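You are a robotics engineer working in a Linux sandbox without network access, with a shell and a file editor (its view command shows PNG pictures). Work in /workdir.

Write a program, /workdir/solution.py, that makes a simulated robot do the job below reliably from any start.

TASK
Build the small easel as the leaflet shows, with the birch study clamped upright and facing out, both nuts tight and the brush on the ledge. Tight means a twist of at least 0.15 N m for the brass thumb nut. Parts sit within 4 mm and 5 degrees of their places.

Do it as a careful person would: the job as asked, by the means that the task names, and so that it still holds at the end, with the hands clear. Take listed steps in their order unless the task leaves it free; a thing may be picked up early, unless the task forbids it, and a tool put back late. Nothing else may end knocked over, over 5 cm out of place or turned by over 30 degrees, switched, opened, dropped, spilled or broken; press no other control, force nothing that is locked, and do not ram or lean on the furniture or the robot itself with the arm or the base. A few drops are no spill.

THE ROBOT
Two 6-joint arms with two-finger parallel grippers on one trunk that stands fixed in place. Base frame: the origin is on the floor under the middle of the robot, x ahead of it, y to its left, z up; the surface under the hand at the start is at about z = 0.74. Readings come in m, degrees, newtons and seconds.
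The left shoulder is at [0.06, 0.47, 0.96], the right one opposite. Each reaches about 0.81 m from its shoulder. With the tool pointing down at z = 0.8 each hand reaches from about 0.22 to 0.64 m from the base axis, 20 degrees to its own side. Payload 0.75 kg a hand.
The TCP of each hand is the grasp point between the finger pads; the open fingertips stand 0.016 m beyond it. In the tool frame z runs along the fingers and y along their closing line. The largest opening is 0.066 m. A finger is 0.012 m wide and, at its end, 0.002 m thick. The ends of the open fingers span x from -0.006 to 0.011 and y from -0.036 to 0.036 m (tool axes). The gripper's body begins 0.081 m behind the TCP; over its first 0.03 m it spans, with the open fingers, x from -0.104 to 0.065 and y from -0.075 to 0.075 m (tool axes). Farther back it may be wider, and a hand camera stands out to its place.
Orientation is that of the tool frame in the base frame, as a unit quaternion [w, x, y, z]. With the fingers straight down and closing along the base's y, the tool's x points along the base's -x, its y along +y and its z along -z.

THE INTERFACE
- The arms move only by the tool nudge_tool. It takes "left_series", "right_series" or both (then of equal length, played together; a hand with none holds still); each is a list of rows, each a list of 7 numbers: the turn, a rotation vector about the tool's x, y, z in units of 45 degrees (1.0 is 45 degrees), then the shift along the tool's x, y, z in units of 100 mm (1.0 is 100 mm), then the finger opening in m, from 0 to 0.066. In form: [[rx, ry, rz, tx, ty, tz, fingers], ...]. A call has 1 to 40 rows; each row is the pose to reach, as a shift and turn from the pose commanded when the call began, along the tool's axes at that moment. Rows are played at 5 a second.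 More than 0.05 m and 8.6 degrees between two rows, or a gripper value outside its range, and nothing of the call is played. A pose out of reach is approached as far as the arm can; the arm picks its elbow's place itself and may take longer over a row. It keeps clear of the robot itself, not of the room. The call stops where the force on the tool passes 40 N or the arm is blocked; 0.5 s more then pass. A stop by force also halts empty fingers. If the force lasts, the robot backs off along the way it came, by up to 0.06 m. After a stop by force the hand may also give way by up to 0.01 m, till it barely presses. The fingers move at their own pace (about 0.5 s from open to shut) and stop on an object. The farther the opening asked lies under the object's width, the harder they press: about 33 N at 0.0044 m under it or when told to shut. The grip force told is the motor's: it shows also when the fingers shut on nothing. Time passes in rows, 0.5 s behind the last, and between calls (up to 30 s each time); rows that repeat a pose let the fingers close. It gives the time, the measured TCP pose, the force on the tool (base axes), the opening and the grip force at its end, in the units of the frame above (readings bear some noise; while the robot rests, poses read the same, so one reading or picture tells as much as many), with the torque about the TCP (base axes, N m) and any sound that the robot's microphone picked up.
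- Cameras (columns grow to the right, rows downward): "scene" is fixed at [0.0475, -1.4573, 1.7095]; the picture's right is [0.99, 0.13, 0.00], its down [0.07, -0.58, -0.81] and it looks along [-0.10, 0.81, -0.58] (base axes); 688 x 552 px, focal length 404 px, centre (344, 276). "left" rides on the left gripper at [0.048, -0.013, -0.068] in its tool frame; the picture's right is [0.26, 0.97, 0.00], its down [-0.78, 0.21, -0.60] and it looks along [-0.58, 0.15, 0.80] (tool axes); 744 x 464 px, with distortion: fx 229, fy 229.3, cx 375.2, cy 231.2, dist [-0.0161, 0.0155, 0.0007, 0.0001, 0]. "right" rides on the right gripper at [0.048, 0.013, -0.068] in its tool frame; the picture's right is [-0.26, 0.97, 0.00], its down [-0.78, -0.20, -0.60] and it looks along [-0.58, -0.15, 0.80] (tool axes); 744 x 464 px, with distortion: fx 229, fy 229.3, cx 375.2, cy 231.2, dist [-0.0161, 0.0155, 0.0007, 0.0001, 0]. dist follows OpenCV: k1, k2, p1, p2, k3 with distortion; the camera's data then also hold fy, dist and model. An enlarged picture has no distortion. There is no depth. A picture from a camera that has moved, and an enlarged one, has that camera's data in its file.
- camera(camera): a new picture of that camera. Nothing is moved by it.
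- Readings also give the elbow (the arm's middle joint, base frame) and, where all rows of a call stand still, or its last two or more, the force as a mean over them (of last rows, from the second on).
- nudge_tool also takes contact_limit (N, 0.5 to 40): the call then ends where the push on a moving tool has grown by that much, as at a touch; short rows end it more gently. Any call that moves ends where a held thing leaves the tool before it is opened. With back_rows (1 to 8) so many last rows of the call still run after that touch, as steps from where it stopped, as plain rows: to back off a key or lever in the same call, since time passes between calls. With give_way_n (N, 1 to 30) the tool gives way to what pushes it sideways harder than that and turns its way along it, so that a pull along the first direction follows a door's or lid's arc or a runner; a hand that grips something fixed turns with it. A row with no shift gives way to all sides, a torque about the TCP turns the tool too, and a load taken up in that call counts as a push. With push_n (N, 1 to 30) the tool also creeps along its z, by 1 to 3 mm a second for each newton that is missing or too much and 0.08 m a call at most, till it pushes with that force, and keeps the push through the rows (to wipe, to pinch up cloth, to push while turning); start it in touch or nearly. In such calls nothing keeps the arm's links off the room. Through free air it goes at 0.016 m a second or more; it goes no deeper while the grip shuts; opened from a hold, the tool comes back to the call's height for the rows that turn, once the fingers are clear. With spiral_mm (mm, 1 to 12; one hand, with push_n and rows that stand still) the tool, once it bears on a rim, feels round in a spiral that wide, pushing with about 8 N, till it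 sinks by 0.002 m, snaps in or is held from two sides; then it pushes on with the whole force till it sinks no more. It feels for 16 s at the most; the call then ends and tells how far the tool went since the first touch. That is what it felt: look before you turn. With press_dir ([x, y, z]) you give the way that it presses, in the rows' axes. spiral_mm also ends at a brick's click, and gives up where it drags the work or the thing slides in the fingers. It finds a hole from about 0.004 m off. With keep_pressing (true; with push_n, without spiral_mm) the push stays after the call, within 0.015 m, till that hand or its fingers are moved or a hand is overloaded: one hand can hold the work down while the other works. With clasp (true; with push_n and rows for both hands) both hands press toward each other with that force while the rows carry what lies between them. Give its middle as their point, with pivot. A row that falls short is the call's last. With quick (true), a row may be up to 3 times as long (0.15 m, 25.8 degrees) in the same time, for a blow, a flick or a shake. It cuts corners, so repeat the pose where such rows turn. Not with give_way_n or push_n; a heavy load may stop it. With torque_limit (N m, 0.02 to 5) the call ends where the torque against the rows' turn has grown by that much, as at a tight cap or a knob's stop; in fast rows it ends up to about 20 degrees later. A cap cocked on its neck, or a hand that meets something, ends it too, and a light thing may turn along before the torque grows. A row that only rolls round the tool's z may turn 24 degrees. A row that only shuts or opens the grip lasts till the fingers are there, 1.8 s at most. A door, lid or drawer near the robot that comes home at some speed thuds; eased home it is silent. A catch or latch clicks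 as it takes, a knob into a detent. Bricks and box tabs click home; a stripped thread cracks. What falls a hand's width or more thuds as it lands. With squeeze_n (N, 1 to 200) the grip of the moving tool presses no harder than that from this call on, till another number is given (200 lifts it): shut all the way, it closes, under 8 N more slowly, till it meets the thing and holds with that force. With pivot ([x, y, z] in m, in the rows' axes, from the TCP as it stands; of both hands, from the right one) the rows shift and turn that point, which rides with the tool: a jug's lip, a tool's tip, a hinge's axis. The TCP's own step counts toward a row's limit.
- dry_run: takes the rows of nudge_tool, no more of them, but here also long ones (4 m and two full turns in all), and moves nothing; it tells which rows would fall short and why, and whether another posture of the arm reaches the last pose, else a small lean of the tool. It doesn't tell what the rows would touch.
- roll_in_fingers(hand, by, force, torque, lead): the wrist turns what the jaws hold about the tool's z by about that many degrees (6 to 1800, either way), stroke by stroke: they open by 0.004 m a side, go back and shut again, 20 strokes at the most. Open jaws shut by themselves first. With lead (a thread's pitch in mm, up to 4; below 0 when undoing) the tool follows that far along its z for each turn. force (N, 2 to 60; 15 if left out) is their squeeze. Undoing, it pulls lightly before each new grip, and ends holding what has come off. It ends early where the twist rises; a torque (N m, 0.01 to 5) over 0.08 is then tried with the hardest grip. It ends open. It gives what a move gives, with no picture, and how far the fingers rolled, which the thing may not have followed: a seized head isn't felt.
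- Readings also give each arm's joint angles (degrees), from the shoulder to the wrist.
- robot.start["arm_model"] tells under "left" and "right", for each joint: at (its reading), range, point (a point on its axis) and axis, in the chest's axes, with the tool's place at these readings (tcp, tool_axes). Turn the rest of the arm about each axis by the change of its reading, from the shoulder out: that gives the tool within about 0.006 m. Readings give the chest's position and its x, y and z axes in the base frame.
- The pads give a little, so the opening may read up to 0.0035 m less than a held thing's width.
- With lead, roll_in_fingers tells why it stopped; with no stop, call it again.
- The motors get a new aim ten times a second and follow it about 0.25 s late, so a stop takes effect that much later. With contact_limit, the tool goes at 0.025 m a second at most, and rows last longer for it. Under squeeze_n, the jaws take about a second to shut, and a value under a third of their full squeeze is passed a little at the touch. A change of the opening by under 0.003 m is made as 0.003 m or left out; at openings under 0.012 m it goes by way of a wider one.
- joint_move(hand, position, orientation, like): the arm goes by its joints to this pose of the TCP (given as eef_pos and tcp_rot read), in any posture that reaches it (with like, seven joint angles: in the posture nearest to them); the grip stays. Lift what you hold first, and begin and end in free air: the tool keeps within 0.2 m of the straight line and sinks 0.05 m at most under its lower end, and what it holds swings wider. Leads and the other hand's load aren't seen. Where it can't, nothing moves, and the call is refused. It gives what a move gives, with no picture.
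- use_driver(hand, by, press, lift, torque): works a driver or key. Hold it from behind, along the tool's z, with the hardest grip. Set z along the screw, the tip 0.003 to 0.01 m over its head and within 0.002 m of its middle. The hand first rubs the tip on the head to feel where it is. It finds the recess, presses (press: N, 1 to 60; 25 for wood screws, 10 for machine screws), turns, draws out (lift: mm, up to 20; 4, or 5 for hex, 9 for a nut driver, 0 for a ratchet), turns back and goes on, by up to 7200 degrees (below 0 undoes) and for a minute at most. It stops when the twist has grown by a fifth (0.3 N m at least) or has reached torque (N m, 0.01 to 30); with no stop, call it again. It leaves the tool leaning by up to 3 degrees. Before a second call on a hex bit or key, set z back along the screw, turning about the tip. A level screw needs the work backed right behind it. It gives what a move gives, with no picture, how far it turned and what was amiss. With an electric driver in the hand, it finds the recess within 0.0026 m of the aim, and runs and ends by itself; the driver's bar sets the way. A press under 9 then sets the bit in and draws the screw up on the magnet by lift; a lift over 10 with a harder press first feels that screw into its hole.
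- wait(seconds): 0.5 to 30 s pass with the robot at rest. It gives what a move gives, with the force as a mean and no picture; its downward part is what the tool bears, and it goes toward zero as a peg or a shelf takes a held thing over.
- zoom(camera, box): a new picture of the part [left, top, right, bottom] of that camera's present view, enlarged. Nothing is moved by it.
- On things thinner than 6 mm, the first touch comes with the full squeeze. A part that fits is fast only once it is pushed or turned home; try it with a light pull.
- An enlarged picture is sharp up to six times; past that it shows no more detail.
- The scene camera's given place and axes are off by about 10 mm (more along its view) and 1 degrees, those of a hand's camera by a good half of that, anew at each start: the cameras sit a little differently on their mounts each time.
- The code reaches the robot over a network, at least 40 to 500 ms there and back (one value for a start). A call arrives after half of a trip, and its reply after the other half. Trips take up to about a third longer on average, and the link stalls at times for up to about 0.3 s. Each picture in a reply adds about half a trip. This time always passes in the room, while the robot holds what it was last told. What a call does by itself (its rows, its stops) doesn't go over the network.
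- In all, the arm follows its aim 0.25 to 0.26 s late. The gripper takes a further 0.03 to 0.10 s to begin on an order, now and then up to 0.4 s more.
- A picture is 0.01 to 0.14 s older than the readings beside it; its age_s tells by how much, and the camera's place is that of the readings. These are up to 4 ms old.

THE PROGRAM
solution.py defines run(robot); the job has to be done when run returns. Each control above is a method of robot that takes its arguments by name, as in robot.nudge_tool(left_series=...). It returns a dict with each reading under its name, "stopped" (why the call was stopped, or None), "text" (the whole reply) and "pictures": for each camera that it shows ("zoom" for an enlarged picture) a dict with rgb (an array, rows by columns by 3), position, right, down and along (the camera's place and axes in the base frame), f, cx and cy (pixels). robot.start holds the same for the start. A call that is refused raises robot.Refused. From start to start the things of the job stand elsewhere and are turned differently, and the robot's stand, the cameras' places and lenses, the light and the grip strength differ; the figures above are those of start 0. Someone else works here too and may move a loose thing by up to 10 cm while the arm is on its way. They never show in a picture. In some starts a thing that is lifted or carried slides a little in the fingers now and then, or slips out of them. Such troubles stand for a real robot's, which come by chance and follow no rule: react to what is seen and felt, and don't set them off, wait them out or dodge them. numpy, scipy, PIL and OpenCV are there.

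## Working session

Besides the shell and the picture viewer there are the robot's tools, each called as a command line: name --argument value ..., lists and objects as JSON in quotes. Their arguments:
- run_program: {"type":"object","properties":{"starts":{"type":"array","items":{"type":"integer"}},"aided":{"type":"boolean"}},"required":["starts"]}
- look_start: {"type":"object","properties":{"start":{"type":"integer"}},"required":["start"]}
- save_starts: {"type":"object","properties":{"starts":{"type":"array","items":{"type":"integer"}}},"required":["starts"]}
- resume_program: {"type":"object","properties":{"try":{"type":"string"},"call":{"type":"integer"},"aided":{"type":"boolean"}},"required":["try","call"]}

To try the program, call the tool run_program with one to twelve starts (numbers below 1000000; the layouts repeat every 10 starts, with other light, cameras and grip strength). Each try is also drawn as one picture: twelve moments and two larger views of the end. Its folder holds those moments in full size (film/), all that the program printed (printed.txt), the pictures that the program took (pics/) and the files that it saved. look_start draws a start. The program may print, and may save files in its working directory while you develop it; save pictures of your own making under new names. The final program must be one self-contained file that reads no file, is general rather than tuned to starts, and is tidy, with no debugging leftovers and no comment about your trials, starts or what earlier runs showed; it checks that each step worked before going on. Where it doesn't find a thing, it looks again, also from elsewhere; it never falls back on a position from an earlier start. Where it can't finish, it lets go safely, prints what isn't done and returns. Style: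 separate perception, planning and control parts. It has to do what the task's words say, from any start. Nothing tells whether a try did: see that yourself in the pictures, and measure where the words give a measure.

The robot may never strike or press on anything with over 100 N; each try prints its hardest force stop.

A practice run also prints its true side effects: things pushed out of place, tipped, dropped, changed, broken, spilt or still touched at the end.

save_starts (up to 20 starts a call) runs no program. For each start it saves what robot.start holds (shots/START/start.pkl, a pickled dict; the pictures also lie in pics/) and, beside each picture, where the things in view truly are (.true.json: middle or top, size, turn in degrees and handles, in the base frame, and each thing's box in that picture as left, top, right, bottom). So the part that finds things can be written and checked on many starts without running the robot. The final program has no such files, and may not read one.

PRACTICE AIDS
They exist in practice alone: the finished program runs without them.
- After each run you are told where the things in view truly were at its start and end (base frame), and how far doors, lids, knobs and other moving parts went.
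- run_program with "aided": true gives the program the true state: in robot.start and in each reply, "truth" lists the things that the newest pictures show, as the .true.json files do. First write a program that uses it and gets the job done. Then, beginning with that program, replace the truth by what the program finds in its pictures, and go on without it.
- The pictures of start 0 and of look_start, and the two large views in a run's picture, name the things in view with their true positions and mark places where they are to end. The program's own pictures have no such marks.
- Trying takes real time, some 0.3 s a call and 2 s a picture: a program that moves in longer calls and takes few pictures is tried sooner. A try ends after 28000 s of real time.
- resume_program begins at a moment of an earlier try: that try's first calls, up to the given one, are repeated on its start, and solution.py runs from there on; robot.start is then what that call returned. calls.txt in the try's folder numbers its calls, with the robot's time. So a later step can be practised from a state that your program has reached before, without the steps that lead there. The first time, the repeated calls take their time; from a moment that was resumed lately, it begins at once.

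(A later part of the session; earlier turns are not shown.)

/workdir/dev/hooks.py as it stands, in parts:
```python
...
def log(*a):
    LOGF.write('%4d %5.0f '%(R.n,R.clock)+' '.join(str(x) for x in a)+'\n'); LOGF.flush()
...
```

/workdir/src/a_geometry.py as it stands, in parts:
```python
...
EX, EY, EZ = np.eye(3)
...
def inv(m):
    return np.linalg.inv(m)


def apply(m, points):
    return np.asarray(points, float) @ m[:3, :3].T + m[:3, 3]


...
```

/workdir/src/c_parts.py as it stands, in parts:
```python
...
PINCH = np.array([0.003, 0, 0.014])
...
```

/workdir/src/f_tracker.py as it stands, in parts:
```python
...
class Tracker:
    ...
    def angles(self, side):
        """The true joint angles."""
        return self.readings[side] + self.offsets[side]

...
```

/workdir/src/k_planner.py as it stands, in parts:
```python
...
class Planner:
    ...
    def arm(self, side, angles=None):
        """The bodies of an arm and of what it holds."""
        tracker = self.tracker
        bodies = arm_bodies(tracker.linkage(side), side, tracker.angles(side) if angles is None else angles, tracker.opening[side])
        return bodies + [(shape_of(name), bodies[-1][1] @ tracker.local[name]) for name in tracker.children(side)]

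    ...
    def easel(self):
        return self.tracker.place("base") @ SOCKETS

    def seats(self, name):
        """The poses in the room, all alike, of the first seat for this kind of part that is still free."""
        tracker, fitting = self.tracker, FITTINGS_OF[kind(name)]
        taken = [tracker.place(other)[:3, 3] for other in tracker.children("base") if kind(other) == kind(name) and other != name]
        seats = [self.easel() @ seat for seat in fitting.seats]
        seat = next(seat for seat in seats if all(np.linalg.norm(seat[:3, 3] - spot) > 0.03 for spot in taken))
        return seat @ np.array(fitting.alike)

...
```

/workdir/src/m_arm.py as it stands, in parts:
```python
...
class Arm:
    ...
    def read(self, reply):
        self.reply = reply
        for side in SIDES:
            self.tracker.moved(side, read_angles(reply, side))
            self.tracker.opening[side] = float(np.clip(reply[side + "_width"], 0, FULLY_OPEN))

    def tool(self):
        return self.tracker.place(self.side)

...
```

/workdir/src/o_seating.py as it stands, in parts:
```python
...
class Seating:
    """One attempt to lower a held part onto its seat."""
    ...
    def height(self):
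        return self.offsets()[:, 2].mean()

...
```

```bash
cd /workdir; cat src/j_grasps.py src/c_parts.py; cat dev/hooks.py dev/build.py
```

```text
# ============================================================================
# PLANNING 2: where each part goes, and the ways to hold it
# ============================================================================

# seats: poses in the sockets' axes. gates: the heights over its seat at which the part meets a hole or a post.
# tips: where along its y it does so. leeway: how far off they may be. drop: the height at which it is let go.
# alike: moves from the seat that will do as well. mass: in kilograms.
Fitting = collections.namedtuple("Fitting", "seats gates tips leeway drop alike mass")
HALF_TURNS, BOTH_POSTS = [np.eye(4), rz(180)], (POST_GAP, -POST_GAP)
ALONG_GROOVE = [shift(y=y) for y in (0, -0.04, -0.05, -0.06, -0.07)]
FITTINGS_OF = {
    "upright": Fitting([shift(0, y, -SOCKET_DEPTH) for y in BOTH_POSTS], [SOCKET_DEPTH], [0], 0.002, 0, HALF_TURNS, 0.04),
    "ledge": Fitting([np.eye(4)], [0.201, 0.175], BOTH_POSTS, 0.0028, 0, [np.eye(4)], 0.11),
    "mast": Fitting([shift(z=-SOCKET_DEPTH)], [SOCKET_DEPTH + 0.0135], [0], 0.0028, 0, HALF_TURNS, 0.05),
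    "study": Fitting([shift(-0.0148, 0, 0.0135)], [0.007], (0.06, -0.02), 0.0016, 0, ALONG_GROOVE, 0.16),
    "clamp": Fitting([shift(z=0.1385)], [0.0815], [0], 0.0028, 0, HALF_TURNS, 0.035),
    "rail": Fitting([shift(z=0.175)], [0.045, 0.026], BOTH_POSTS, 0.0018, 0, HALF_TURNS, 0.045),
    "nut": Fitting([shift(0, y, 0.189) for y in BOTH_POSTS], [0.012], [0], 0.0014, 0, [rz(a) for a in range(0, 360, 15)], 0.05),
    "brush": Fitting([shift(-0.0322, 0, 0.0189)], [0.008], BOTH_POSTS, 0.003, 0.016, [ry(a) for a in range(0, 360, 10)], 0.01),
}
STAND_OFF, LIFT, HOVER = 0.05, 0.055, 0.025
FROM_THE_FRONT = ("study", "brush")


class Grasps:
    """Poses of the tool in a part's axes, the part's width between the fingers, and a cost for each."""

    def __init__(self, poses, widths, costs):
        self.poses, self.widths, self.costs = np.array(poses), np.array(widths), np.array(costs)
        self.openings = np.minimum(self.widths + np.where(self.widths < 0.011, 0.008, 0.013), FULLY_OPEN)

    def __len__(self):
        return len(self.poses)

    def __getitem__(self, index):
        index = np.atleast_1d(index)
        return Grasps(self.poses[index], self.widths[index], self.costs[index])

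    def best(self, costs, count):
        """The cheapest, at these further costs."""
        total = self.costs + costs
        order = np.argsort(total, kind="stable")[:min(count, np.isfinite(total).sum())]
        return Grasps(self.poses[order], self.widths[order], total[order])

    def varied(self, count):
        """The indices of the first few that differ clearly from one another."""
        points, free, chosen = apply_each(self.poses, PINCH), np.ones(len(self), bool), []
        while free.any() and len(chosen) < count:
            chosen.append(free.argmax())
            alike = np.einsum("nij,ij->nj", self.poses[:, :3, 1:3], self.poses[chosen[-1], :3, 1:3]).min(axis=1) > 0.8
            free &= ~alike | (np.linalg.norm(points - points[chosen[-1]], axis=1) > 0.015)
        return chosen

    def twists(self, part, places):
        """For each grasp and place, the torque in N m with which the part's weight tries to swing it between the fingers."""
        levers = np.cross(self.poses[:, :3, 1], SHAPES[part].centre - apply_each(self.poses, PINCH))
        return np.abs(levers @ places[:, 2, :3].T) * 9.8 * FITTINGS_OF[part].mass


def pinches(closing, width, points, step=15, cost=0.0, skews=(0,), pinch=PINCH):
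    """Grasps from all round a closing line, either way up. Width and points are in millimetres."""
    across = unit(np.cross(closing, EX if abs(closing[2]) > 0.9 else EZ))
    first = pose(np.c_[across, closing, np.cross(across, closing)], (0, 0, 0))
    return [(shift(*np.array(point) / 1000) @ first @ ry(angle) @ rx(slant) @ flip @ shift(*-pinch), width / 1000, cost + (slant / 9) ** 2)
            for point in points for angle in np.arange(0, 360, step) for slant in skews for flip in HALF_TURNS]


def grasp_table(part):
    if part in ("upright", "mast"):
        points = [(0, 0, z) for z in range(45, 200 if part == "upright" else 240, 20)]
        return pinches(EX, 16, points) + pinches(EY, 18, points)
    if part == "ledge":
        return (pinches(EX, 58, [(-13.85, y, 7.5) for y in (0, 35, -35, 70, -70, 90, -90, 96, -96)], 7.5)
                + pinches(EZ, 20.5, [(-30, 0, 10.25)], cost=1) + pinches(EZ, 13.5, [(6, 35, 6.75), (6, -35, 6.75)], cost=1))
    if part == "study":
        points = [(0, -83.5, z) for z in (45, 63, 90)] + [(0, y, z) for y in (0, -15, -30, -45) for z in (70, 95, 112)]
        return pinches(EX, 12, points, 10, skews=(0, 5, -5, 10, -10))
    if part == "clamp":
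        return pinches(EY, 50, [(0, 0, 9)], 7.5) + pinches(EX, 56, [(0, 0, 9)], 7.5, cost=0.3)
    if part == "rail":
        return (pinches(EX, 30, [(0, y, 7.5) for y in (0, 25, -25, 50, -50, 78, -78)], 10)
                + pinches(EZ, 14, [(0, 35, 7), (0, -35, 7)], cost=1))
    if part == "nut":
        return [grasp for a in range(0, 180, 15) for grasp in pinches(rz(a)[:3, 0], 24.2, [(0, 0, 8)], pinch=PINCH * EZ)]
    if part == "brush":
        return [grasp for a in range(0, 180, 30) for grasp in pinches(ry(a)[:3, 0], 10.6, [(0, 0, 0)], pinch=PINCH - 0.0015 * EZ)]
    return [(tool, width, 8 * abs(x) / 1000 + tool[2, 2] ** 2)
            for x in range(-72, 50, 12) for tool, width, _ in pinches(EY, 24, [(x, -107, 13), (x, 107, 13)], 10)]


@functools.lru_cache(maxsize=None)
def grasps_of(part):
    """The grasps in which the open hand clears the part. Those near its middle are the cheapest."""
    grasps, itself = Grasps(*zip(*grasp_table(part))), Obstacles([(SHAPES[part], np.eye(4))])
    gaps = [itself.hand_gaps(side, grasps.poses @ shift(z=-back), grasps.openings, 0.003) for side, back in zip(SIDES, (0, 0.025))]
    twists = np.linalg.norm(grasps.twists(part, np.array([np.eye(4), rx(90), ry(90)])), axis=1) if part in FITTINGS_OF else 0
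    return grasps.best(np.where(np.min(gaps, axis=0) > 0.001, twists / 0.1, np.inf), len(grasps))


def coaxial(grasps):
    """Which grasps hold a nut straight from above, so that the tool's roll turns it."""
    return (grasps.poses[:, 2, 2] < -np.cos(np.radians(8))) & (np.linalg.norm(grasps.poses[:, :2, 3], axis=1) < 0.004)


def lines_of(places, grasps, lift):
    """For each place and grasp the tool's poses: from the top of the lift down to the grasp, and back from it."""
    tools = places[None, :, None] @ grasps.poses[:, None, None]
    count = 1 + int(np.ceil(np.linalg.norm(lift) / 0.025))
    raised = np.array([shift(*lift * share) for share in np.linspace(1, 0, count)]) @ tools
    backed = tools @ np.array([shift(z=-STAND_OFF * share) for share in (0.5, 1)])
    return np.concatenate([raised, backed], axis=2)


LEAN = 10.9
SOCKETS = shift(-0.0253, 0, 0.0427) @ ry(LEAN)
SOCKET_DEPTH, POST_GAP = 0.030, 0.070
BOARD_HALF = np.array([0.175, 0.370])
TABLE_TOP, BOARD_THICKNESS = 0.740, 0.011
BOARD_TOP = TABLE_TOP + BOARD_THICKNESS
IN_FRONT = shift(0.49, 0, BOARD_TOP)
BOARD_FROM_BASE, HOLDER, RESTS = shift(-0.017), shift(0.135, -0.255), shift(-0.145)
STANDS = {"study": [HOLDER], "brush": [RESTS @ shift(z=0.014), RESTS @ shift(z=0.014) @ rz(180)]}
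POSTS_ACROSS = (-70, 0, 70)


def base_shape():
    shape = Shape("wood")
    for y in (107, -107):
        shape.box(span(92.3), span(12, y), (3, 29), radius=1.3, ends=(False, True)).box(span(80), span(4, y), (0, 3), edges=False)
    shape.box(span(17), span(95), (-35, 0), frame=SOCKETS).box((61, 84.5), span(96), (6.8, 24.8), ends=(False, True))
    for y in POSTS_ACROSS:
        shape.rim(rectangle(0, y, 8.35, 9.4), 0, 1, SOCKETS)
    return shape.done()


def post_shape(material, length, chamfer, inset):
    sections = [(0, inset), (chamfer, 0), (length - 5, 0), (length, 3)]
    return Shape(material).loft([(z, *span(8 - less), *span(9 - less)) for z, less in sections])


def ledge_shape():
    shape = Shape("wood").box((-42.8, 15.1), span(105), (0, 13.5))
    for x in ((-42.8, -39.6), (-24.9, -21.9)):
        shape.box(x, span(105), (11.5, 20.5), ends=(False, True))
    for y in POSTS_ACROSS:
        shape.rim(rectangle(0, y, 8.8, 9.8), 13.5, 1).rim(rectangle(0, y, 8.8, 9.8), 0, -1)
    return shape.done()


def study_shape():
    picture = rectangle(0, 0, 56.15, 83.6)
    return Shape("any").box(span(6), span(90), (0, 125)).rim(picture, 0, 1, shift(-0.006, 0, 0.0625) @ ry(-90)).done()


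def clamp_shape():
    shape = Shape("wood").box(span(28), span(25), (0, 18.6))
    for frame in (np.eye(4), rz(180)):
        shape.loft([(-6.4, 26, 28, -25, 25), (2, 19.5, 28, -25, 25)], frame, ends=(True, False))
    return shape.rim(rectangle(0, 0, 8.55, 9.6), 18.6, 1).rim(rectangle(0, 0, 8.55, 9.6), 0, -1).done()


def rail_shape():
    shape = Shape("wood").box(span(15), span(90), (0, 14))
    for z, up in ((14, 1), (0, -1)):
        shape.rim(rectangle(0, 0, 8.8, 9.8), z, up).rim(circle(4.5, 16, 70), z, up).rim(circle(4.5, 16, -70), z, up)
    return shape.done()


def nut_shape():
    shape = Shape("brass", 0.8).rod([(4.6, 12.2), (15.4, 12.2)], slack=0.3).rod([(0, 7), (5.5, 7)])
    shape.rod([(15, 10), (16, 10)], edges=False)
    shape.rim(circle(11.5, 32), 16, 1, hole=False, bevel=1).rim(circle(12.2, 32), 4.6, -1, hole=False, slack=0.4)
    return shape.rim(circle(3.25, 12), 16, 1, bevel=2).rim(circle(7, 20), 0, -1, hole=False).rim(circle(3.25, 12), 0, -1, bevel=2).done()


def brush_shape():
    handle = [(-82, 2.2), (-70, 3.2), (-30, 5.3), (15, 5.4), (38, 4.3)]
    shape = Shape("teal").rod(handle, rx(-90), slack=0.3).rod([(38, 4.4), (85, 4.4)], rx(-90), edges=False)
    return shape.rim(circle(4.2, 12), 39, -1, rx(-90), hole=False, slack=0.5).done()


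def with_fittings(shape):
    """Adds the study's holder and the brush's rests, which stand on the board."""
    for side in (1, -1):
        for x in ((7, 21), (-21, -7)):
            shape.box(x, span(8, 60 * side), (0, 28), frame=HOLDER, edges=False)
        shape.box(span(13), span(4.5, 28.5 * side), (0, 17), frame=RESTS, edges=False)
    return shape.done()


def board_shape():
    return with_fittings(Shape("board", 4).box(*(span(1000 * half) for half in BOARD_HALF), (-1000 * BOARD_THICKNESS, 0)))


FITTINGS = with_fittings(Shape("wood"))
SHAPES = {
    "board": board_shape(), "base": base_shape(), "ledge": ledge_shape(), "study": study_shape(),
    "upright": post_shape("wood", 205, 3.1, 1.8).rod([(205, 2.7), (230.5, 2.7)]).rim(circle(2.2, 8), 231, 1, hole=False, slack=0.3).done(),
    "mast": post_shape("dark wood", 250, 5, 3).done(), "clamp": clamp_shape(), "rail": rail_shape(), "nut": nut_shape(), "brush": brush_shape(),
}
LOOSE_PARTS = ("study", "ledge", "mast", "upright 1", "upright 2", "rail", "clamp", "brush", "nut 1", "nut 2")
WAYS_TO_LIE = {
    "base": [np.eye(4)], "brush": [np.eye(4)], "rail": [np.eye(4), ry(90)], "nut": [np.eye(4), rx(180), rx(90)],
    "upright": [ry(90), ry(90) @ rz(90)], "mast": [ry(90), ry(90) @ rz(90)], "study": [np.eye(4), ry(90), ry(-90)],
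    "ledge": [np.eye(4), rx(180), ry(90), ry(-90)], "clamp": [np.eye(4), rx(180), rx(90), ry(90)],
}


def kind(name):
    """'upright 2' is of the kind 'upright'."""
    return name.split()[0]


def shape_of(name):
    return SHAPES[kind(name)]


def laid(name, rotation, x=0.0, y=0.0):
    """The pose of a part that lies on the board, turned so and with its middle at x, y."""
    corners = shape_of(name).corners @ rotation[:3, :3].T
    middle = rotation[:3, :3] @ shape_of(name).centre
    return pose(rotation, (x - middle[0], y - middle[1], BOARD_TOP - corners[..., 2].min()))


def middle_of(name, place):
    return apply(place, shape_of(name).centre)


SIDES = ("left", "right")
OTHER = {"left": "right", "right": "left"}
SHOULDERS = {"left": shift(0.06, 0.47, 0), "right": shift(0.06, -0.47, 0)}
MOUNTS = {"left": pose(turn([-31.2, -23.96, 72.41]), [0.0485, -0.0125, -0.0668]),
          "right": pose(turn([-25.71, -33.35, 100.82]), [0.0473, 0.0116, -0.0684])}
FINGER = [(-81, -21, 21, 6, 22), (-58, -27, 28, 6, 23), (-40, -23, 21, 5.5, 24), (-22, -15.4, 15.9, 3.8, 18.7), (16, -1.35, 8.55, -0.13, 1.5)]
FULLY_OPEN = 0.066
PINCH = np.array([0.003, 0, 0.014])


def finger_section(z, opening, sign, more=0.0):
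    x0, x1, y0, y1 = (np.interp(z, [row[0] for row in FINGER], [row[k] for row in FINGER]) for k in range(1, 5))
    return (z, x0 - more, x1 + more, *sorted((sign * (opening / 2 + y0 - min(more, 0.6)), sign * (opening / 2 + y1 + more))))


def finger_tips(opening):
    """The straight ends of both fingers, whose edges show how the camera is mounted."""
    shape = Shape("finger", 1)
    for sign in (1, -1):
        shape.loft([finger_section(z, 1000 * opening, sign) for z in (-22, 16)], radius=0, ends=(False, True))
    return shape.done()


@functools.lru_cache(maxsize=None)
def finger_shadows(millimetres):
    """Both fingers, a little enlarged, as they hide things from a camera."""
    shape = Shape("finger")
    for sign in (1, -1):
        for levels, more in (((-22, 16.8), 0.9), ((-36, -21), 1.5), ((-58, -33), 4), ((-81, -57), 4)):
            shape.loft([finger_section(z, millimetres, sign, more) for z in levels], radius=0, edges=False)
    return shape.box(span(24), span(75), (-100, -72), edges=False).done()


@functools.lru_cache(maxsize=None)
def finger_blocks(millimetres):
    """Both fingers in thin slices, as they collide."""
    shape, levels = Shape("finger"), (-81, -58, -44, -30, -17, -6, 2, 8, 13, 16)
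    for sign, pair in itertools.product((1, -1), zip(levels, levels[1:])):
        shape.loft([finger_section(z, millimetres, sign) for z in pair], edges=False)
    return shape.done()


def solid_boxes(*boxes):
    shape = Shape("robot")
    for x, y, z, *frame in boxes:
        shape.box(x, y, z, frame=frame[0] if frame else np.eye(4), edges=False)
    return shape.done()


def hand_shape(side):
    """The last block is the one that can meet the arm's own forearm."""
    return solid_boxes((span(22), span(75), (-100, -81)), (span(29), span(75), (-116, -100)), ((-45, 26), span(26), (-165, -105)),
                       (span(28), span(32), (-222, -160)), (span(10), span(10), (-28, -2), MOUNTS[side]),
                       ((20, 55), span(6, 1000 * MOUNTS[side][1, 3]), (-96, -80)), ((-70, -30), span(14), (-150, -118)),
                       (span(23), span(22), span(17), shift(-0.085, 0, -0.126) @ ry(25)))


HANDS = {side: hand_shape(side) for side in SIDES}
LINKS = {1: solid_boxes(((-30, 30), span(45), (0, 320)), ((0, 90), span(50), (270, 335))),
         2: solid_boxes((span(32), span(40), (-20, 300)))}



# ---------------------------------------------------------------- DEV HOOKS
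import pickle,time,base64,zlib,traceback,os
np.set_printoptions(precision=1,suppress=True,linewidth=200)
class Counting:
    def __init__(s,robot,n): s.robot,s.start,s.n,s.clock,s.truth=robot,robot.start,n,0,{}
    def __getattr__(s,name):
        f=getattr(s.robot,name)
        if name=='Refused': return f
        def call(**kw):
            s.n+=1; r=f(**kw); s.clock=r.get('clock',s.clock)
            if r.get('truth'): s.truth=r['truth']
            extra=[l for l in r['text'].split('\n') if not l.startswith(('left_','right_','chest','clock','right joints','left joints','stops so far','truth')) and name not in('zoom','camera')]
            if extra: log('   !',name,' | '.join(extra)[:600])
            return r
        return call
R=None; LOGF=None; SHOTS=[]; CUR=[None]
def log(*a):
    LOGF.write('%4d %5.0f '%(R.n,R.clock)+' '.join(str(x) for x in a)+'\n'); LOGF.flush()
def short(v):
    if isinstance(v,np.ndarray): return str((v[:3,3]*1e3)) if v.shape==(4,4) else (str(v.round(3)) if v.size<4 else '..')
    if isinstance(v,Grasps): return 'pinch%s z%s y%s'%(apply(v.poses[0],PINCH)*1e3,v.poses[0][:3,2],v.poses[0][:3,1])
    if isinstance(v,Step): return '%s %.1f'%(v.action,v.cost)
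    if isinstance(v,float): return '%.4f'%v
    if isinstance(v,(list,tuple)): return '['+','.join(short(x) for x in v[:4])+']'
    return str(v)[:40]
def trace(cls,name,after=None,before=True):
    f=getattr(cls,name)
    def g(self,*a,**k):
        if before: log('>',name,*map(short,a))
        r=f(self,*a,**k)
        if after: after(self,r,*a,**k)
        return r
    setattr(cls,name,g)
def flush_pic():
    if CUR[0] is None: return
    n,side,pic,items,state=CUR[0]; CUR[0]=None
    im=np.clip(pic.rgb,0,255).astype(np.uint8); raw=im.copy(); y=16
    for name,fit in items:
        for u,a in zip(fit.outline.pixels,fit.agree): cv2.circle(im,tuple(int(v) for v in np.rint(u*8)),9,(0,200,0) if a>.3 else (255,0,0),-1,cv2.LINE_AA,3)
    cv2.putText(im,'%d %s '%(n,side)+' '.join('%s %.2f'%(a,f.quality) for a,f in items),(4,y),0,.5,(255,0,255),1,cv2.LINE_AA)
    cv2.imwrite('v%04d.jpg'%n,im[...,::-1],[1,85])
    if KEEP: pickle.dump((side,pic.f,pic.centre,pic.tint,state),open('v%04d.pkl'%n,'wb'))
    if items: log('    see',n,side,' '.join('%s %.2f/%d%s'%(a,f.quality,f.count,'/s%.2f'%f.support if f.support<.25 else '') for a,f in items))
def state_of(T): return pickle.dumps(T.__dict__)
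def new_pic(eyes,pic,side,*a,**k): flush_pic(); CUR[0]=(R.n,side,pic,[],state_of(eyes.tracker))
trace(Eyes,'picture',new_pic,False)
def took(T,r,frame,name,fit):
    if CUR[0]: CUR[0][3].append((name,fit))
trace(Tracker,'take',took,False)
LAST=[None]
trace(Eyes,'fit',lambda e,f,*a,**k:LAST.__setitem__(0,f if LAST[0] is None or (f and f.quality>LAST[0].quality) else LAST[0]),False)
def measured(eyes,ok,side,pic,name,*a,**k):
    if ok is not None and not ok and CUR[0]: CUR[0][3].append(('BAD-'+name,LAST[0]))
    LAST[0]=None
trace(Eyes,'measure',measured,False)
for n in ('look','survey','calibrate'): trace(Eyes,n,lambda *a,**k:flush_pic(),False)
MOVES=[]
_follow=Arm.follow
def follow2(arm,path,pace,free=True,**k):
    T=arm.tracker; q0=T.readings[arm.side].copy(); d0=arm.direction.copy(); c0=arm.nominal.solve(arm.command); t0=R.clock
    ok=_follow(arm,path,pace,free,**k); w=path[-1]-T.offsets[arm.side]
    MOVES.append(dict(n=R.n,side=arm.side,q0=q0,d0=d0,c0=c0,want=w,q=T.readings[arm.side].copy(),d=arm.direction.copy(),c=arm.nominal.solve(arm.command),g=arm.weight(w),free=free and ok,dt=R.clock-t0,path=paced(path-T.offsets[arm.side],pace)))
    pickle.dump(MOVES,open('moves.pkl','wb')); return ok
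Arm.follow=follow2
def followed(arm,ok,path,pace,free=True,**k):
    T=arm.tracker; goal=T.linkage(arm.side).tool(path[-1])@T.local[arm.side]; e=(arm.tool()-goal)[:3,3]*1e3
    log('    move',arm.side,'%.0fmm'%(1e3*np.linalg.norm(ARM.tool(path[-1])[:3,3]-ARM.tool(path[0])[:3,3])),'' if free else 'contact','' if ok else 'STOPPED','err',e,'%.1fdeg'%apart(goal,arm.tool())[1],'F',np.array(arm.reply[arm.side+'_ft_force']),'w %.1f'%(1e3*T.opening[arm.side]))
trace(Arm,'follow',followed,False)
trace(Arm,'grip',lambda a,r,o:log('    grip',a.side,'%.1f -> %.1f'%(o*1e3,r*1e3),a.reply[a.side+'_finger_force']),False)
trace(Arm,'resume')
trace(Dragging,'pull',lambda d,r,*a,**k:log('  * drag',d.name,d.tracker.local[d.name][:3,3]*1e3,'yaw %.1f wrist %.1f'%(heading(d.tracker.local[d.name]),heading(d.arm.tool()@inv(d.first))),'friction %.1f'%d.friction),False)
for n in ('park','find','locate','reach_for','let_go','hand_over','lay','watch'): trace(Handling,n)
def inspected(s,r,*a,**k):
    T=s.tracker; g=to_twist(inv(T.local[s.name])) 
    log('  * %s offs'%s.name,(s.offsets()*1e3).ravel(),'turn',turn_of(inv(s.place(0))@T.place(s.name)),'doubt %.2f'%(1e3*s.doubt()),'pinch',apply(inv(T.local[s.name]),PINCH)*1e3,'z',(inv(T.local[s.name])[:3,2]*57.3))
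trace(Seating,'inspect',inspected,False)
for n in ('line_up','lower'): trace(Seating,n)
for n in ('first_step','next_step'): trace(Planner,n,lambda p,r,name,*a,**k:log('PLAN',name,short(r) if r else None,r and p.tracker.linkage(r[0]).solve(r[2].place@r[1].poses[0]).round()),False)
def report(job):
    T=job.tracker
    for n in T.children('base'):
        k=FITTINGS_OF[kind(n)]; e=min((inv(SOCKETS@s@a)@T.local[n] for s in k.seats for a in k.alike),key=lambda m:apart(m,np.eye(4))[0]+1e-4*apart(m,np.eye(4))[1])
        log('  = ',n,e[:3,3]*1e3,turn_of(e))
def save(job):
    d={'n':R.n,'T':job.tracker.__dict__,'tint':job.eyes.tint,'lens':{s:(l.f,l.centre,l.size) for s,l in job.eyes.lens.items()},
       'arms':{s:dict(command=a.command,direction=a.direction,fingers=a.fingers,lag=a.lag.__dict__,reply={k:v for k,v in a.reply.items() if k not in('pictures','arm_model')}) for s,a in job.arms.items()},
       'job':{k:v for k,v in job.__dict__.items() if k not in('robot','tracker','arms','eyes','planner','seat')},'step':STEP[0]}
    pickle.dump(d,open('ck%04d.pkl'%R.n,'wb')); log('CHECKPOINT',R.n)
STEP=[0]
_advance=Job.advance
def advance(job,*a,**k): save(job); return _advance(job,*a,**k)
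Job.advance=advance
_init=Trouble.__init__
def tinit(s,*a): log('TROUBLE',*a); _init(s,*a)
Trouble.__init__=tinit
def run(robot):
    global R,LOGF
    LOGF=open('log.txt','w'); t0=time.time()
    if RESUME:
        d=pickle.loads(zlib.decompress(base64.b64decode(RESUME))); R=Counting(robot,d['n'])
        R.start=dict(d['arms']['left']['reply'],pictures={s:dict(f=l[0],cx=l[1][0]+.5,cy=l[1][1]+.5,rgb=np.zeros((l[2][1],l[2][0],3))) for s,l in d['lens'].items()}); R.start['chest position']=[0,0,.96]
        job=Job(R); job.tracker.__dict__.update(d['T']); job.eyes.tint=d['tint']; job.__dict__.update(d['job'])
        for s,a in d['arms'].items(): job.arms[s].lag.__dict__.update(a.pop('lag')); job.arms[s].__dict__.update(a)
        first=d['step']
    else: R=Counting(robot,0); job=Job(R); first=0
    try:
        if 'experiment' in globals(): experiment(job)
        else:
            for k,step in enumerate(job.steps()):
                if k>=UNTIL: break
                if k>=first: STEP[0]=k; log('STEP',k); save(job); step(); report(job)
            STEP[0]=k+(k<UNTIL)
    except Trouble as t: print('Not done:',t)
    except Exception: log(traceback.format_exc()); print(traceback.format_exc()[-900:])
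    flush_pic(); save(job)
    T=job.tracker
    for n in T.parts(): log('END',n,T.parent[n],middle_of(n,T.place(n))*1e3,'%.1f'%heading(T.place(n)@(ry(-90) if kind(n) in('mast','upright') else np.eye(4))))
    print('calls',R.n,'clock',R.clock,'real %.0f'%(time.time()-t0),'cpu %.0f'%time.process_time())
"""build.py [final] [until=N] [resume=runs/X/ckN.pkl] [exp=file]"""
import sys,glob,base64,zlib
a=dict(x.split('=') if '=' in x else (x,1) for x in sys.argv[1:])
s=''.join(open(f).read() for f in sorted(glob.glob('/workdir/src/*.py')))
if 'final' not in a:
    s+='\nUNTIL=%s; KEEP=True\nRESUME=%r\n'%(a.get('until',99),base64.b64encode(zlib.compress(open(a['resume'],'rb').read())).decode() if 'resume' in a else '')
    s+=open('/workdir/dev/hooks.py').read()
    if 'exp' in a: s+=open(a['exp']).read()
compile(s,'solution.py','exec'); open('/workdir/solution.py','w').write(s.rstrip()+'\n'); print(len(s.split('\n')),'lines')
```

```bash
cd /workdir; cat > dev/e12.py <<'EOF'
def state(s,tag):
    a=s.arm; r=a.reply; log('##',tag,'h %.2f'%(1e3*s.height()),'q',s.tracker.angles(s.side),'F',np.array(r[s.side+'_ft_force']),'M',r[s.side+'_wrist_torque'],'w',r[s.side+'_width'],'tool',apply(inv(s.planner.easel())@a.tool(),PINCH*EZ)*1e3)
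def experiment(job):
    T,P=job.tracker,job.planner; name='nut 1'; side='right'; arm=job.arms[side]
    s=Seating(job,name,P.seats(name)[0]); state(s,'start')
    for k in range(3):
        r=job.robot.roll_in_fingers(hand=side,by=1080,lead=1,force=15,torque=0.25); arm.read(r); log(r['text']); state(s,'rolled')
        job.robot.zoom(camera='left',box=[250,120,500,330])
        job.robot.camera(camera='right')
EOF
python dev/build.py resume=runs/021_start4/ck0464.pkl exp=dev/e12.py
```

```text
2564 lines
```

resume_program --try "021_start4" --call 464

```text
start 4: the program ran to its end; ended at 901 s after 9 calls; force stops 0; side effects: ez base was pushed out of place; picture: runs/022_start4/film.png
truly, at the start (base frame, m): easel upright middle [0.475, 0.151, 0.759], turned -92.0 degrees; easel upright middle [0.485, 0.209, 0.759], turned -88.0 degrees; easel mast middle [0.465, 0.257, 0.759], turned -89.0 degrees; easel ledge middle [0.337, -0.31, 0.761], turned -93.0 degrees; birch study middle [0.625, -0.275, 0.813], turned -90.0 degrees; easel clamp block middle [0.572, -0.311, 0.763], turned 15.0 degrees; easel head rail middle [0.443, 0.327, 0.758], turned 178.0 degrees; sable brush middle [0.345, -0.02, 0.765], turned -106.0 degrees; brass thumb nut middle [0.634, 0.204, 0.759], turned -67.0 degrees; brass thumb nut middle [0.661, 0.132, 0.759], turned 148.0 degrees; easel base middle [0.507, -0.02, 0.774], turned -90.0 degrees; easel work board middle [0.49, -0.02, 0.759], turned -90.0 degrees; folded painting t-shirt middle [0.47, 0.515, 0.771], turned -89.0 degrees; folded painting t-shirt middle [0.48, 0.519, 0.75], turned -91.0 degrees
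truly, at the end (base frame, m): easel upright middle [0.412, -0.321, 0.878], turned -88.0 degrees; easel upright middle [0.406, -0.181, 0.878], turned -88.0 degrees; easel mast middle [0.411, -0.252, 0.887], turned -88.0 degrees; easel ledge middle [0.379, -0.25, 0.807], turned -88.0 degrees; birch study middle [0.392, -0.247, 0.872], turned -88.0 degrees; easel clamp block middle [0.422, -0.252, 0.934], turned -87.0 degrees; easel head rail middle [0.431, -0.253, 0.972], turned -88.0 degrees; sable brush middle [0.345, -0.02, 0.765], turned -38.0 degrees; brass thumb nut middle [0.634, 0.204, 0.759], turned -67.0 degrees; brass thumb nut middle [0.431, -0.183, 0.991], turned 147.0 degrees; easel base middle [0.416, -0.249, 0.774], turned -87.0 degrees; easel work board middle [0.49, -0.02, 0.759], turned -90.0 degrees; blue ringed brush middle [0.67, -0.462, 0.761], turned -90.0 degrees; red ringed brush middle [0.67, -0.493, 0.761], turned -90.0 degrees
calls 473 clock 900.4 real 201 cpu 1
```

```bash
cd /workdir; cut -c1-420 runs/022_start4/log.txt | grep -v "END\|^left_\|^chest\|elbow" | head -70; ls runs/022_start4 runs/022_start4/pics | head -40
```

```text
 464     0 ## start h 6.89 q [  36.9   30.    57.1    4.7  101.7 -135.1] F [-0.9 -0.4  2.3] M [0.03, -0.06, -0.04] w 0.0238 tool [  6.8  70.6 201.7]
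 465   762    ! roll_in_fingers fingers rolled: 395.0 | strokes: 5
 465   762 clock: 761.8
right_eef_pos: [0.4319, -0.1755, 0.9953]
right_tcp_rot: [-0.03, 0.916, 0.386, -0.104]
right_ft_force: [2.6, 1.0, -1.7]
right_mean force: [2.41, 1.9, -0.09]
right_wrist_torque: [0.02, 0.01, 0.01]
right_width: 0.0655
right_finger_force: 0.0
right_joint angles: [35.9, 32.5, 0.0, 55.7, 6.1, 102.5, 170.9]
fingers rolled: 395.0
strokes: 5
 465   762 ## rolled h -0.65 q [ 36.5  31.9  55.8   5.4 103.3 169.4] F [ 2.6  1.  -1.7] M [0.02, 0.01, 0.01] w 0.0655 tool [  8.   69.5 194.1]
 468   870    ! roll_in_fingers fingers rolled: 341.0 | strokes: 5
 468   870 clock: 870.1
right_eef_pos: [0.4268, -0.1752, 0.9687]
right_tcp_rot: [-0.024, 0.925, 0.362, -0.114]
right_ft_force: [0.4, 0.1, -1.3]
right_mean force: [0.51, 0.42, -0.99]
right_wrist_torque: [0.04, 0.04, 0.08]
right_width: 0.0655
right_finger_force: 0.1
right_joint angles: [36.3, 32.6, 0.0, 60.8, 6.0, 98.5, 173.7]
fingers rolled: 341.0
strokes: 5
 468   870 ## rolled h -27.62 q [ 36.9  32.   60.8   5.3  99.3 172.2] F [ 0.4  0.1 -1.3] M [0.04, 0.04, 0.08] w 0.0655 tool [  7.7  70.1 167.1]
 471   900    ! roll_in_fingers fingers rolled: 48.0 | strokes: 2 | stopped: the twist at the wrist rose to the torque asked for
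 471   900 clock: 900.4
right_eef_pos: [0.4267, -0.1745, 0.9636]
right_tcp_rot: [-0.062, 0.726, 0.678, -0.095]
right_ft_force: [0.1, 1.4, 0.0]
right_mean force: [0.93, 0.94, 0.7]
right_wrist_torque: [0.0, 0.02, -0.02]
right_width: 0.0659
right_finger_force: 0.0
right_joint angles: [36.4, 32.6, 0.0, 61.7, 5.8, 97.4, 130.5]
fingers rolled: 48.0
strokes: 2
stopped: the twist at the wrist rose to the torque asked for
 471   900 ## rolled h -32.65 q [ 37.   32.   61.8   5.1  98.2 128.9] F [0.1 1.4 0. ] M [0.0, 0.02, -0.02] w 0.0659 tool [  8.7  70.8 162.1]
 473   900 CHECKPOINT 473
runs/022_start4:
calls.txt
ck0473.pkl
film
film.png
log.txt
pics
printed.txt
solution.py

runs/022_start4/pics:
516_zoom.json
516_zoom.png
519_zoom.json
519_zoom.png
520_right.json
520_right.png
523_zoom.json
523_zoom.png
524_right.json
524_right.png
526_zoom.json
526_zoom.png
527_right.json
527_right.png
```

```bash
cd /workdir; cat src/f_tracker.py; sed -n 1,217p src/h_eyes.py
```

```text
# ============================================================================
# PERCEPTION 2: keeping track of the parts and of the arms' own errors
# ============================================================================

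JOINT_ERROR = np.array([0.8, 0.8, 0.8, 2.0, 1.5, 2.0])
WOBBLE = spread(0.35, 0.08)
FIT_FLOOR = spread(0.12, 0.07)


class Tracker:
    """A Kalman filter over a tree of poses. Each arm is a chain of root, joints, tool (named by its side)
    and camera. A part hangs on the room, on the base or on the tool that holds it."""

    def __init__(self, chest):
        self.parent, self.local, self.slot, self.lever = {}, {}, {}, {}
        self.covariance = np.zeros((0, 0))
        self.readings = {side: np.zeros(6) for side in SIDES}
        self.offsets = {side: np.zeros(6) for side in SIDES}
        self.opening = {side: FULLY_OPEN for side in SIDES}
        self.add("trunk", "room", shift(*chest), spread((0.1, 0.1, 8), 0.05))
        for side in SIDES:
            self.add(side + " root", "trunk", SHOULDERS[side], spread(3, 0.25))
            self.add(side + " joints", side + " root", np.eye(4), np.diag(np.radians(JOINT_ERROR) ** 2))
            self.add(side, side + " joints", np.eye(4), WOBBLE)
            self.add(side + " camera", side, MOUNTS[side], spread((3.5, 3.5, 6), 0.6))

    def add(self, name, parent, local, covariance):
        """Enters a pose, and forgets what was known of it."""
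        if name not in self.slot:
            self.slot[name] = slice(len(self.covariance), len(self.covariance) + 6)
            self.covariance = np.pad(self.covariance, (0, 6))
        slot = self.slot[name]
        self.covariance[slot], self.covariance[:, slot] = 0, 0
        self.covariance[slot, slot] = covariance
        self.parent[name], self.local[name] = parent, local

    def forget(self, name):
        self.parent.pop(name, None)

    def knows(self, name):
        return name in self.parent

    def parts(self):
        return [name for name in self.parent if kind(name) in SHAPES]

    def children(self, parent):
        return [name for name in self.parts() if self.parent[name] == parent]

    def held(self, side):
        return next(iter(self.children(side)), None)

    def place(self, name):
        return np.eye(4) if name == "room" else self.place(self.parent[name]) @ self.local[name]

    def angles(self, side):
        """The true joint angles."""
        return self.readings[side] + self.offsets[side]

    def linkage(self, side):
        return Linkage(self.place(side + " root"))

    def slope(self, name):
        """The twist of a pose for each error in the filter."""
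        if name == "room":
            return np.zeros((6, len(self.covariance)))
        slope = adjoint(inv(self.local[name])) @ self.slope(self.parent[name])
        slope[:, self.slot[name]] += self.lever.get(name, np.eye(6))
        return slope

    def between(self, frame, name):
        """The pose of name in the axes of frame, and its slope."""
        relative = inv(self.place(frame)) @ self.place(name)
        return relative, self.slope(name) - adjoint(inv(relative)) @ self.slope(frame)

    def belief(self, frame, name):
        """The pose of name in the axes of frame, and its covariance."""
        relative, slope = self.between(frame, name)
        return relative, slope @ self.covariance @ slope.T

    def attach(self, name, parent):
        self.local[name], slope = self.between(parent, name)
        change = np.eye(len(self.covariance))
        change[self.slot[name]] = slope
        self.parent[name], self.covariance = parent, change @ self.covariance @ change.T

    def loosen(self, name, covariance):
        self.covariance[self.slot[name], self.slot[name]] += covariance

    def moved(self, side, readings):
        """Takes new joint readings. The tool's small unexplained error fades as the arm moves on."""
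        keep, slot = np.exp(-np.sqrt(np.abs(readings - self.readings[side]).max() / 25)), self.slot[side]
        self.covariance[slot] *= keep
        self.covariance[:, slot] *= keep
        self.loosen(side, (1 - keep ** 2) * WOBBLE)
        self.local[side], self.readings[side] = blend(np.eye(4), self.local[side], keep), readings
        self.bend(side)

    def bend(self, side):
        self.local[side + " joints"], self.lever[side + " joints"] = ARM.tool(self.angles(side)), ARM.jacobian(self.angles(side))

    def step(self, change):
        for name in self.parent:
            if name in self.lever:
                self.offsets[kind(name)] += np.degrees(change[self.slot[name]])
                self.bend(kind(name))
            else:
                self.local[name] = self.local[name] @ from_twist(change[self.slot[name]])

    def correct(self, frame, name, place, information, pull=np.zeros(6)):
        """Takes a measurement of name in the axes of frame. Its cost for a twist t
        from place is t @ information @ t / 2 - pull @ t."""
        total = np.zeros(len(self.covariance))
        for _ in range(3):
            relative, slope = self.between(frame, name)
            miss = to_twist(inv(place) @ relative) - slope @ total
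            gain = self.covariance @ slope.T @ np.linalg.inv(np.eye(6) + information @ slope @ self.covariance @ slope.T)
            change = gain @ (pull - information @ miss) - total
            self.step(change)
            total += change
        self.covariance = self.covariance - gain @ information @ slope @ self.covariance
        self.covariance = (self.covariance + self.covariance.T) / 2

    def take(self, frame, name, fit):
        """Takes a Fit, trusting it no further than FIT_FLOOR."""
        soften = np.linalg.inv(np.eye(6) + fit.information @ FIT_FLOOR)
        self.correct(frame, name, fit.place, soften @ fit.information, soften @ fit.pull)

    def assume(self, frame, name, place, covariance, axes=np.eye(4)):
        """Takes it that name lies at place, within a covariance given in axes (a pose in those of name)."""
        back = adjoint(inv(axes))
        self.correct(frame, name, place, back.T @ np.linalg.inv(covariance) @ back)


# ============================================================================
# PERCEPTION 4: looking through the hands' cameras
# ============================================================================

FAIR, GOOD, SUPPORTED = 0.55, 0.76, 0.16


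class Eyes:
    """Takes pictures, and brings what they show into the tracker."""

    def __init__(self, robot, tracker):
        self.robot, self.tracker = robot, tracker
        self.lens = {side: Picture(robot.start["pictures"][side]) for side in SIDES}
        self.tint = {side: np.zeros(2) for side in SIDES}

    def picture(self, side, points=None):
        """A picture that is enlarged on some points of the room, or the whole view."""
        lens = self.lens[side]
        middle, half = lens.size / 2, lens.size / 2
        if points is not None:
            seen = apply(inv(self.tracker.place(side + " camera")), np.reshape(points, (-1, 3)))
            pixels = np.clip(lens.project(seen), 0, lens.size)
            low, high = pixels.min(axis=0) - 8, pixels.max(axis=0) + 8
            half = half * np.clip(((high - low) / lens.size).max(), 1 / 6, 1)
            middle = np.clip((low + high) / 2, half, lens.size - half)
        reply = self.robot.zoom(camera=side, box=[int(round(v)) for v in np.r_[middle - half, middle + half]])
        return Picture(reply["pictures"]["zoom"], self.tint[side])

    def bodies(self, side, without=()):
        """All that can hide a part from a camera: shapes and their poses in the camera's axes."""
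        tracker, bodies = self.tracker, []
        for name in tracker.parts():
            if name not in without:
                bodies.append((shape_of(name), tracker.place(name)))
        for arm in (side, OTHER[side]):
            bodies.append((finger_shadows(round(1000 * tracker.opening[arm])), tracker.place(arm)))
        frames = tracker.linkage(OTHER[side]).frames(tracker.angles(OTHER[side]))
        bodies += [(HANDS[OTHER[side]], frames[6]), (LINKS[1], frames[1]), (LINKS[2], frames[2])]
        back = inv(tracker.place(side + " camera"))
        return [(shape, back @ place) for shape, place in bodies]

    def shadows(self, side, name):
        return [solid for shape, place in self.bodies(side, (name,)) for solid in shape.solids_at(place, 0.0003)]

    def calibrate(self, side):
        """Learns how the camera is mounted from the ends of its own fingers."""
        tracker, camera = self.tracker, side + " camera"
        tips = finger_tips(tracker.opening[side])
        picture = self.picture(side, apply(tracker.place(side), tips.corners * [1.5, 1.25, 1]))
        fit = fit_shape(picture, tips, *tracker.belief(camera, side))
        if fit and fit.quality > GOOD:
            tracker.take(camera, side, fit)
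            return True
        return False

    def balance(self, side, picture):
        """Takes the board's colour as grey from now on."""
        grid = np.stack(np.meshgrid(*(np.linspace(-0.9, 0.9, 30) * half for half in BOARD_HALF), [0]), axis=-1).reshape(-1, 3)
        points = apply(self.tracker.belief(side + " camera", "board")[0], grid)
        points = points[(points[:, 2] > 0.05) & picture.contains(picture.project(points), 2)]
        points = points[~hidden(points, self.shadows(side, "board"))]
        if len(points) > 100:
            self.tint[side] = picture.tint = picture.tint + np.median(picture.hues(picture.sample(picture.project(points)[None])[0]), axis=1)

    def fit(self, side, picture, name, slack, move=np.eye(4)):
        prior, covariance = self.tracker.belief(side + " camera", name)
        return fit_shape(picture, shape_of(name), prior @ move, covariance + slack, self.shadows(side, name))

    def slips(self, name):
        """Long ways that a held part may have slid along the fingers or swung round them, in its own axes."""
        pinch = inv(self.tracker.local[name]) @ shift(*PINCH)
        length = np.eye(3)[shape_of(name).size.argmax()]
        swings = [pinch @ ry(sign * angle) @ inv(pinch) for angle in (18, 36, 54, 72) for sign in (1, -1)]
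        return swings + [shift(*sign * way * length) for way in (0.015, 0.03, 0.045) for sign in (1, -1)]

    def slacks(self, name):
        """How far a part may have got from where it was: left alone, after a touch, and after a slip or a push."""
        shape, tracker = shape_of(name), self.tracker
        parent = tracker.parent[name]
        if parent in SIDES:
            carry = adjoint(inv(tracker.local[name]) @ shift(*PINCH))
            widths = (0.1, 0.1), ((1.2, 0.2, 1.2), (0.6, 2, 0.6)), ((5, 1, 5), (4, 9, 3))
            return [carry @ spread(*width) @ carry.T for width in widths]
        if parent == "base":
            widths = (0.02, 0.02), (0.3, 0.3), (3, 3)
        elif name in ("base", "board"):
            widths = (0, 0), ((0.5, 0.5, 0), (0, 0, 0.2)), ((7, 7, 0), (0, 0, 4))
        else:
            widths = (0.02, 0.02), ((1.5, 1.5, 0.1), (0.1, 0.1, 1)), ((8, 8, 3), (5, 5, 8))
        return [shape.spread(*width, inv(tracker.place(name))) for width in widths]

    def measure(self, side, picture, name, touched=False):
        """Refines a part's pose, and tells whether the picture confirmed it. None where too little of the part is in view."""
        def worth(fit):
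            return fit.quality - 0.35 * (touched and name != "base" and fit.support < SUPPORTED)

        slacks = self.slacks(name)
        best, used = self.fit(side, picture, name, slacks[touched]), slacks[touched]
        if best is None or best.count < 12:
            return None
        tries = [(np.eye(4), 0)] if worth(best) < (GOOD if touched else FAIR) else []
        if touched and self.tracker.parent[name] in SIDES:
            tries += [(move, GOOD) for move in self.slips(name)]
        count = best.count
        for move, least in tries:
            if not least or worth(best) < FAIR + 0.05:
                wide = self.fit(side, picture, name, slacks[2], move)
                if wide and worth(wide) > max(worth(best) + 0.1, least) and wide.count > 0.6 * count:
                    best, used = wide, slacks[2] * (25 if least else 1)
        sound = worth(best) > FAIR
        if sound:
            self.tracker.loosen(name, used)
            self.tracker.take(side + " camera", name, best)
        return sound

    def look(self, side, names, points, touched=()):
        """Measures the base and the named parts in a new picture of some points. Gives the parts that it showed."""
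        picture = self.picture(side, points)
        names = [name for name in dict.fromkeys(["base", *names]) if self.tracker.knows(name)]
        return {name for name in names if self.measure(side, picture, name, name in touched)}

    def whole(self, name, grow=0.008):
        """Points of the room that enclose a part."""
        shape = shape_of(name)
        corners = shape.corners.reshape(-1, 3)
        return apply(self.tracker.place(name), corners + np.sign(corners - shape.centre) * grow)

    def rest(self, name):
        """Tells the tracker that a part lies flat, where it seems to and is well on the board."""
        tracker = self.tracker
        place = tracker.place(name)
        flat, middle = flat_near(name, place), middle_of(name, place)
        inside = name in ("base", "board") or np.all(np.abs(apply(inv(tracker.place("board")), middle)[:2]) < BOARD_HALF - 0.03)
        rise = abs(middle_of(name, flat)[2] - middle[2])
        if name != "brush" and inside and (name == "base" or apart(flat, place)[1] < 6 and rise < 0.005):
            axes = pose(inv(flat), shape_of(name).centre)
            tracker.assume("room", name, flat, spread((200, 200, 0.25), (0.12, 0.12, 200)), axes)

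    def shown(self, side, covered, points):
        """Which points (camera axes) are in the camera's whole view, and not at a covered pixel."""
        pixels = self.lens[side].project(points)
        inside = self.lens[side].contains(pixels, 12) & (points[..., 2] > 0.02)
        columns, rows = np.moveaxis(pixels * inside[..., None], -1, 0).astype(int)
        return inside & ~covered[rows, columns]

    def identify(self, side, name, guesses, least):
        """Enlarges the spot of some guesses (poses in the room) and enters the one that fits, if any does."""
        tracker, shape, camera = self.tracker, shape_of(name), side + " camera"
        reach = np.array(list(itertools.product((-0.014, 0.014), repeat=3)))
        picture = self.picture(side, apply(guesses[0], shape.corners).reshape(-1, 1, 3) + reach)
        back, others = inv(tracker.place(camera)), self.shadows(side, name)
        doubt = shape.spread(8 if name == "base" else 3.5, 3 if shape.size.max() > 0.1 else 8)
        enough = FAIR + (0.07 if kind(name) == "nut" else 0.17)

        def best_of(places):
            fits = [fit_shape(picture, shape, back @ place, doubt, others) for place in places]
            whole = [fit for fit in fits if fit and fit.count > (least - 0.25) * len(Outline(picture, shape, fit.place))]
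            return max(whole, key=lambda fit: fit.quality, default=None)

        fit = best_of(guesses)
        if kind(name) == "nut" and not (fit and fit.quality > enough):
            fit = best_of(guesses + leaning_nuts(guesses[0]))
        if not (fit and fit.quality > enough):
            return False
        tracker.add(name, "room", tracker.place(camera) @ fit.place, shape.spread(40, 10))
        tracker.take(camera, name, fit)
        self.rest(name)
        return True

    def search(self, side, picture, name, covered, thorough):
        """Looks for a part anywhere in the whole view: lying in its usual way or, if thorough, in any.
        Gives the poses at which it may lie but does not show well enough."""
        tracker, camera, hints = self.tracker, self.tracker.place(side + " camera"), []
        solids = [solid for part in tracker.parts() if part != "board"
                  for solid in shape_of(part).solids_at(tracker.belief(side + " camera", part)[0])]
        if tracker.knows("board") and name not in STANDS:
            solids += FITTINGS.solids_at(tracker.belief(side + " camera", "board")[0])
        zone = zone_over(tracker.place("board"), 0.12 if thorough else 0.03) if tracker.knows("board") else zone_over(IN_FRONT, 0.1)
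        explained = covered | silhouette(picture, solids)
        guesses = candidates(picture, camera, name, explained, 4 if thorough else 1, zone)
        if name in STANDS:
            guesses = [tracker.place("board") @ stand for stand in STANDS[name]] + (guesses if thorough or name != "study" else [])
        least = 0.6 if name == "base" else 0.75 if thorough else 0.9
        for _ in range(4 if thorough else 2):
            near = [np.linalg.norm(middle_of(name, guess)[:2] - middle_of(name, guesses[0])[:2]) < 0.04 for guess in guesses]
            if guesses and self.shown(side, covered, apply(inv(camera) @ guesses[0], shape_of(name).point)).mean() < least:
                hints.append(guesses[0])
            elif guesses and self.identify(side, name, list(itertools.compress(guesses, near))[:8], least):
                return []
            guesses = [guess for guess, tried in zip(guesses, near) if not tried]
        return hints[:1]

    def covered(self, side, own=False):
        """The pixels of the whole view that the robot covers, or only the camera's own hand."""
        bodies = self.bodies(side, self.tracker.parts())[:1 if own else None]
        return silhouette(self.lens[side], [solid for shape, place in bodies for solid in shape.solids_at(place)])

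    def survey(self, side, wanted, thorough=False):
        """Measures all known parts in the whole view and searches it for the wanted ones.
        Gives points of the room that deserve a better look."""
        tracker, picture, hints = self.tracker, self.picture(side), []
        covered = self.covered(side)[:picture.size[1], :picture.size[0]]
        if not tracker.knows("base"):
            hints = [apply(place, SHAPES["base"].point) for place in self.search(side, picture, "base", covered, False)]
        if not tracker.knows("base"):
            return hints
        if not tracker.knows("board"):
            tracker.add("board", "room", tracker.place("base") @ BOARD_FROM_BASE, spread((12, 12, 0.05), (0.02, 0.02, 2)))
        self.balance(side, picture)
        for name in ["base", "board"] + [name for name in tracker.children("room") if name not in ("base", "board")]:
            self.measure(side, picture, name)
        for name in wanted:
            if not tracker.knows(name):
                hints += [apply(place, shape_of(name).point) for place in self.search(side, picture, name, covered, thorough)]
        return hints
```

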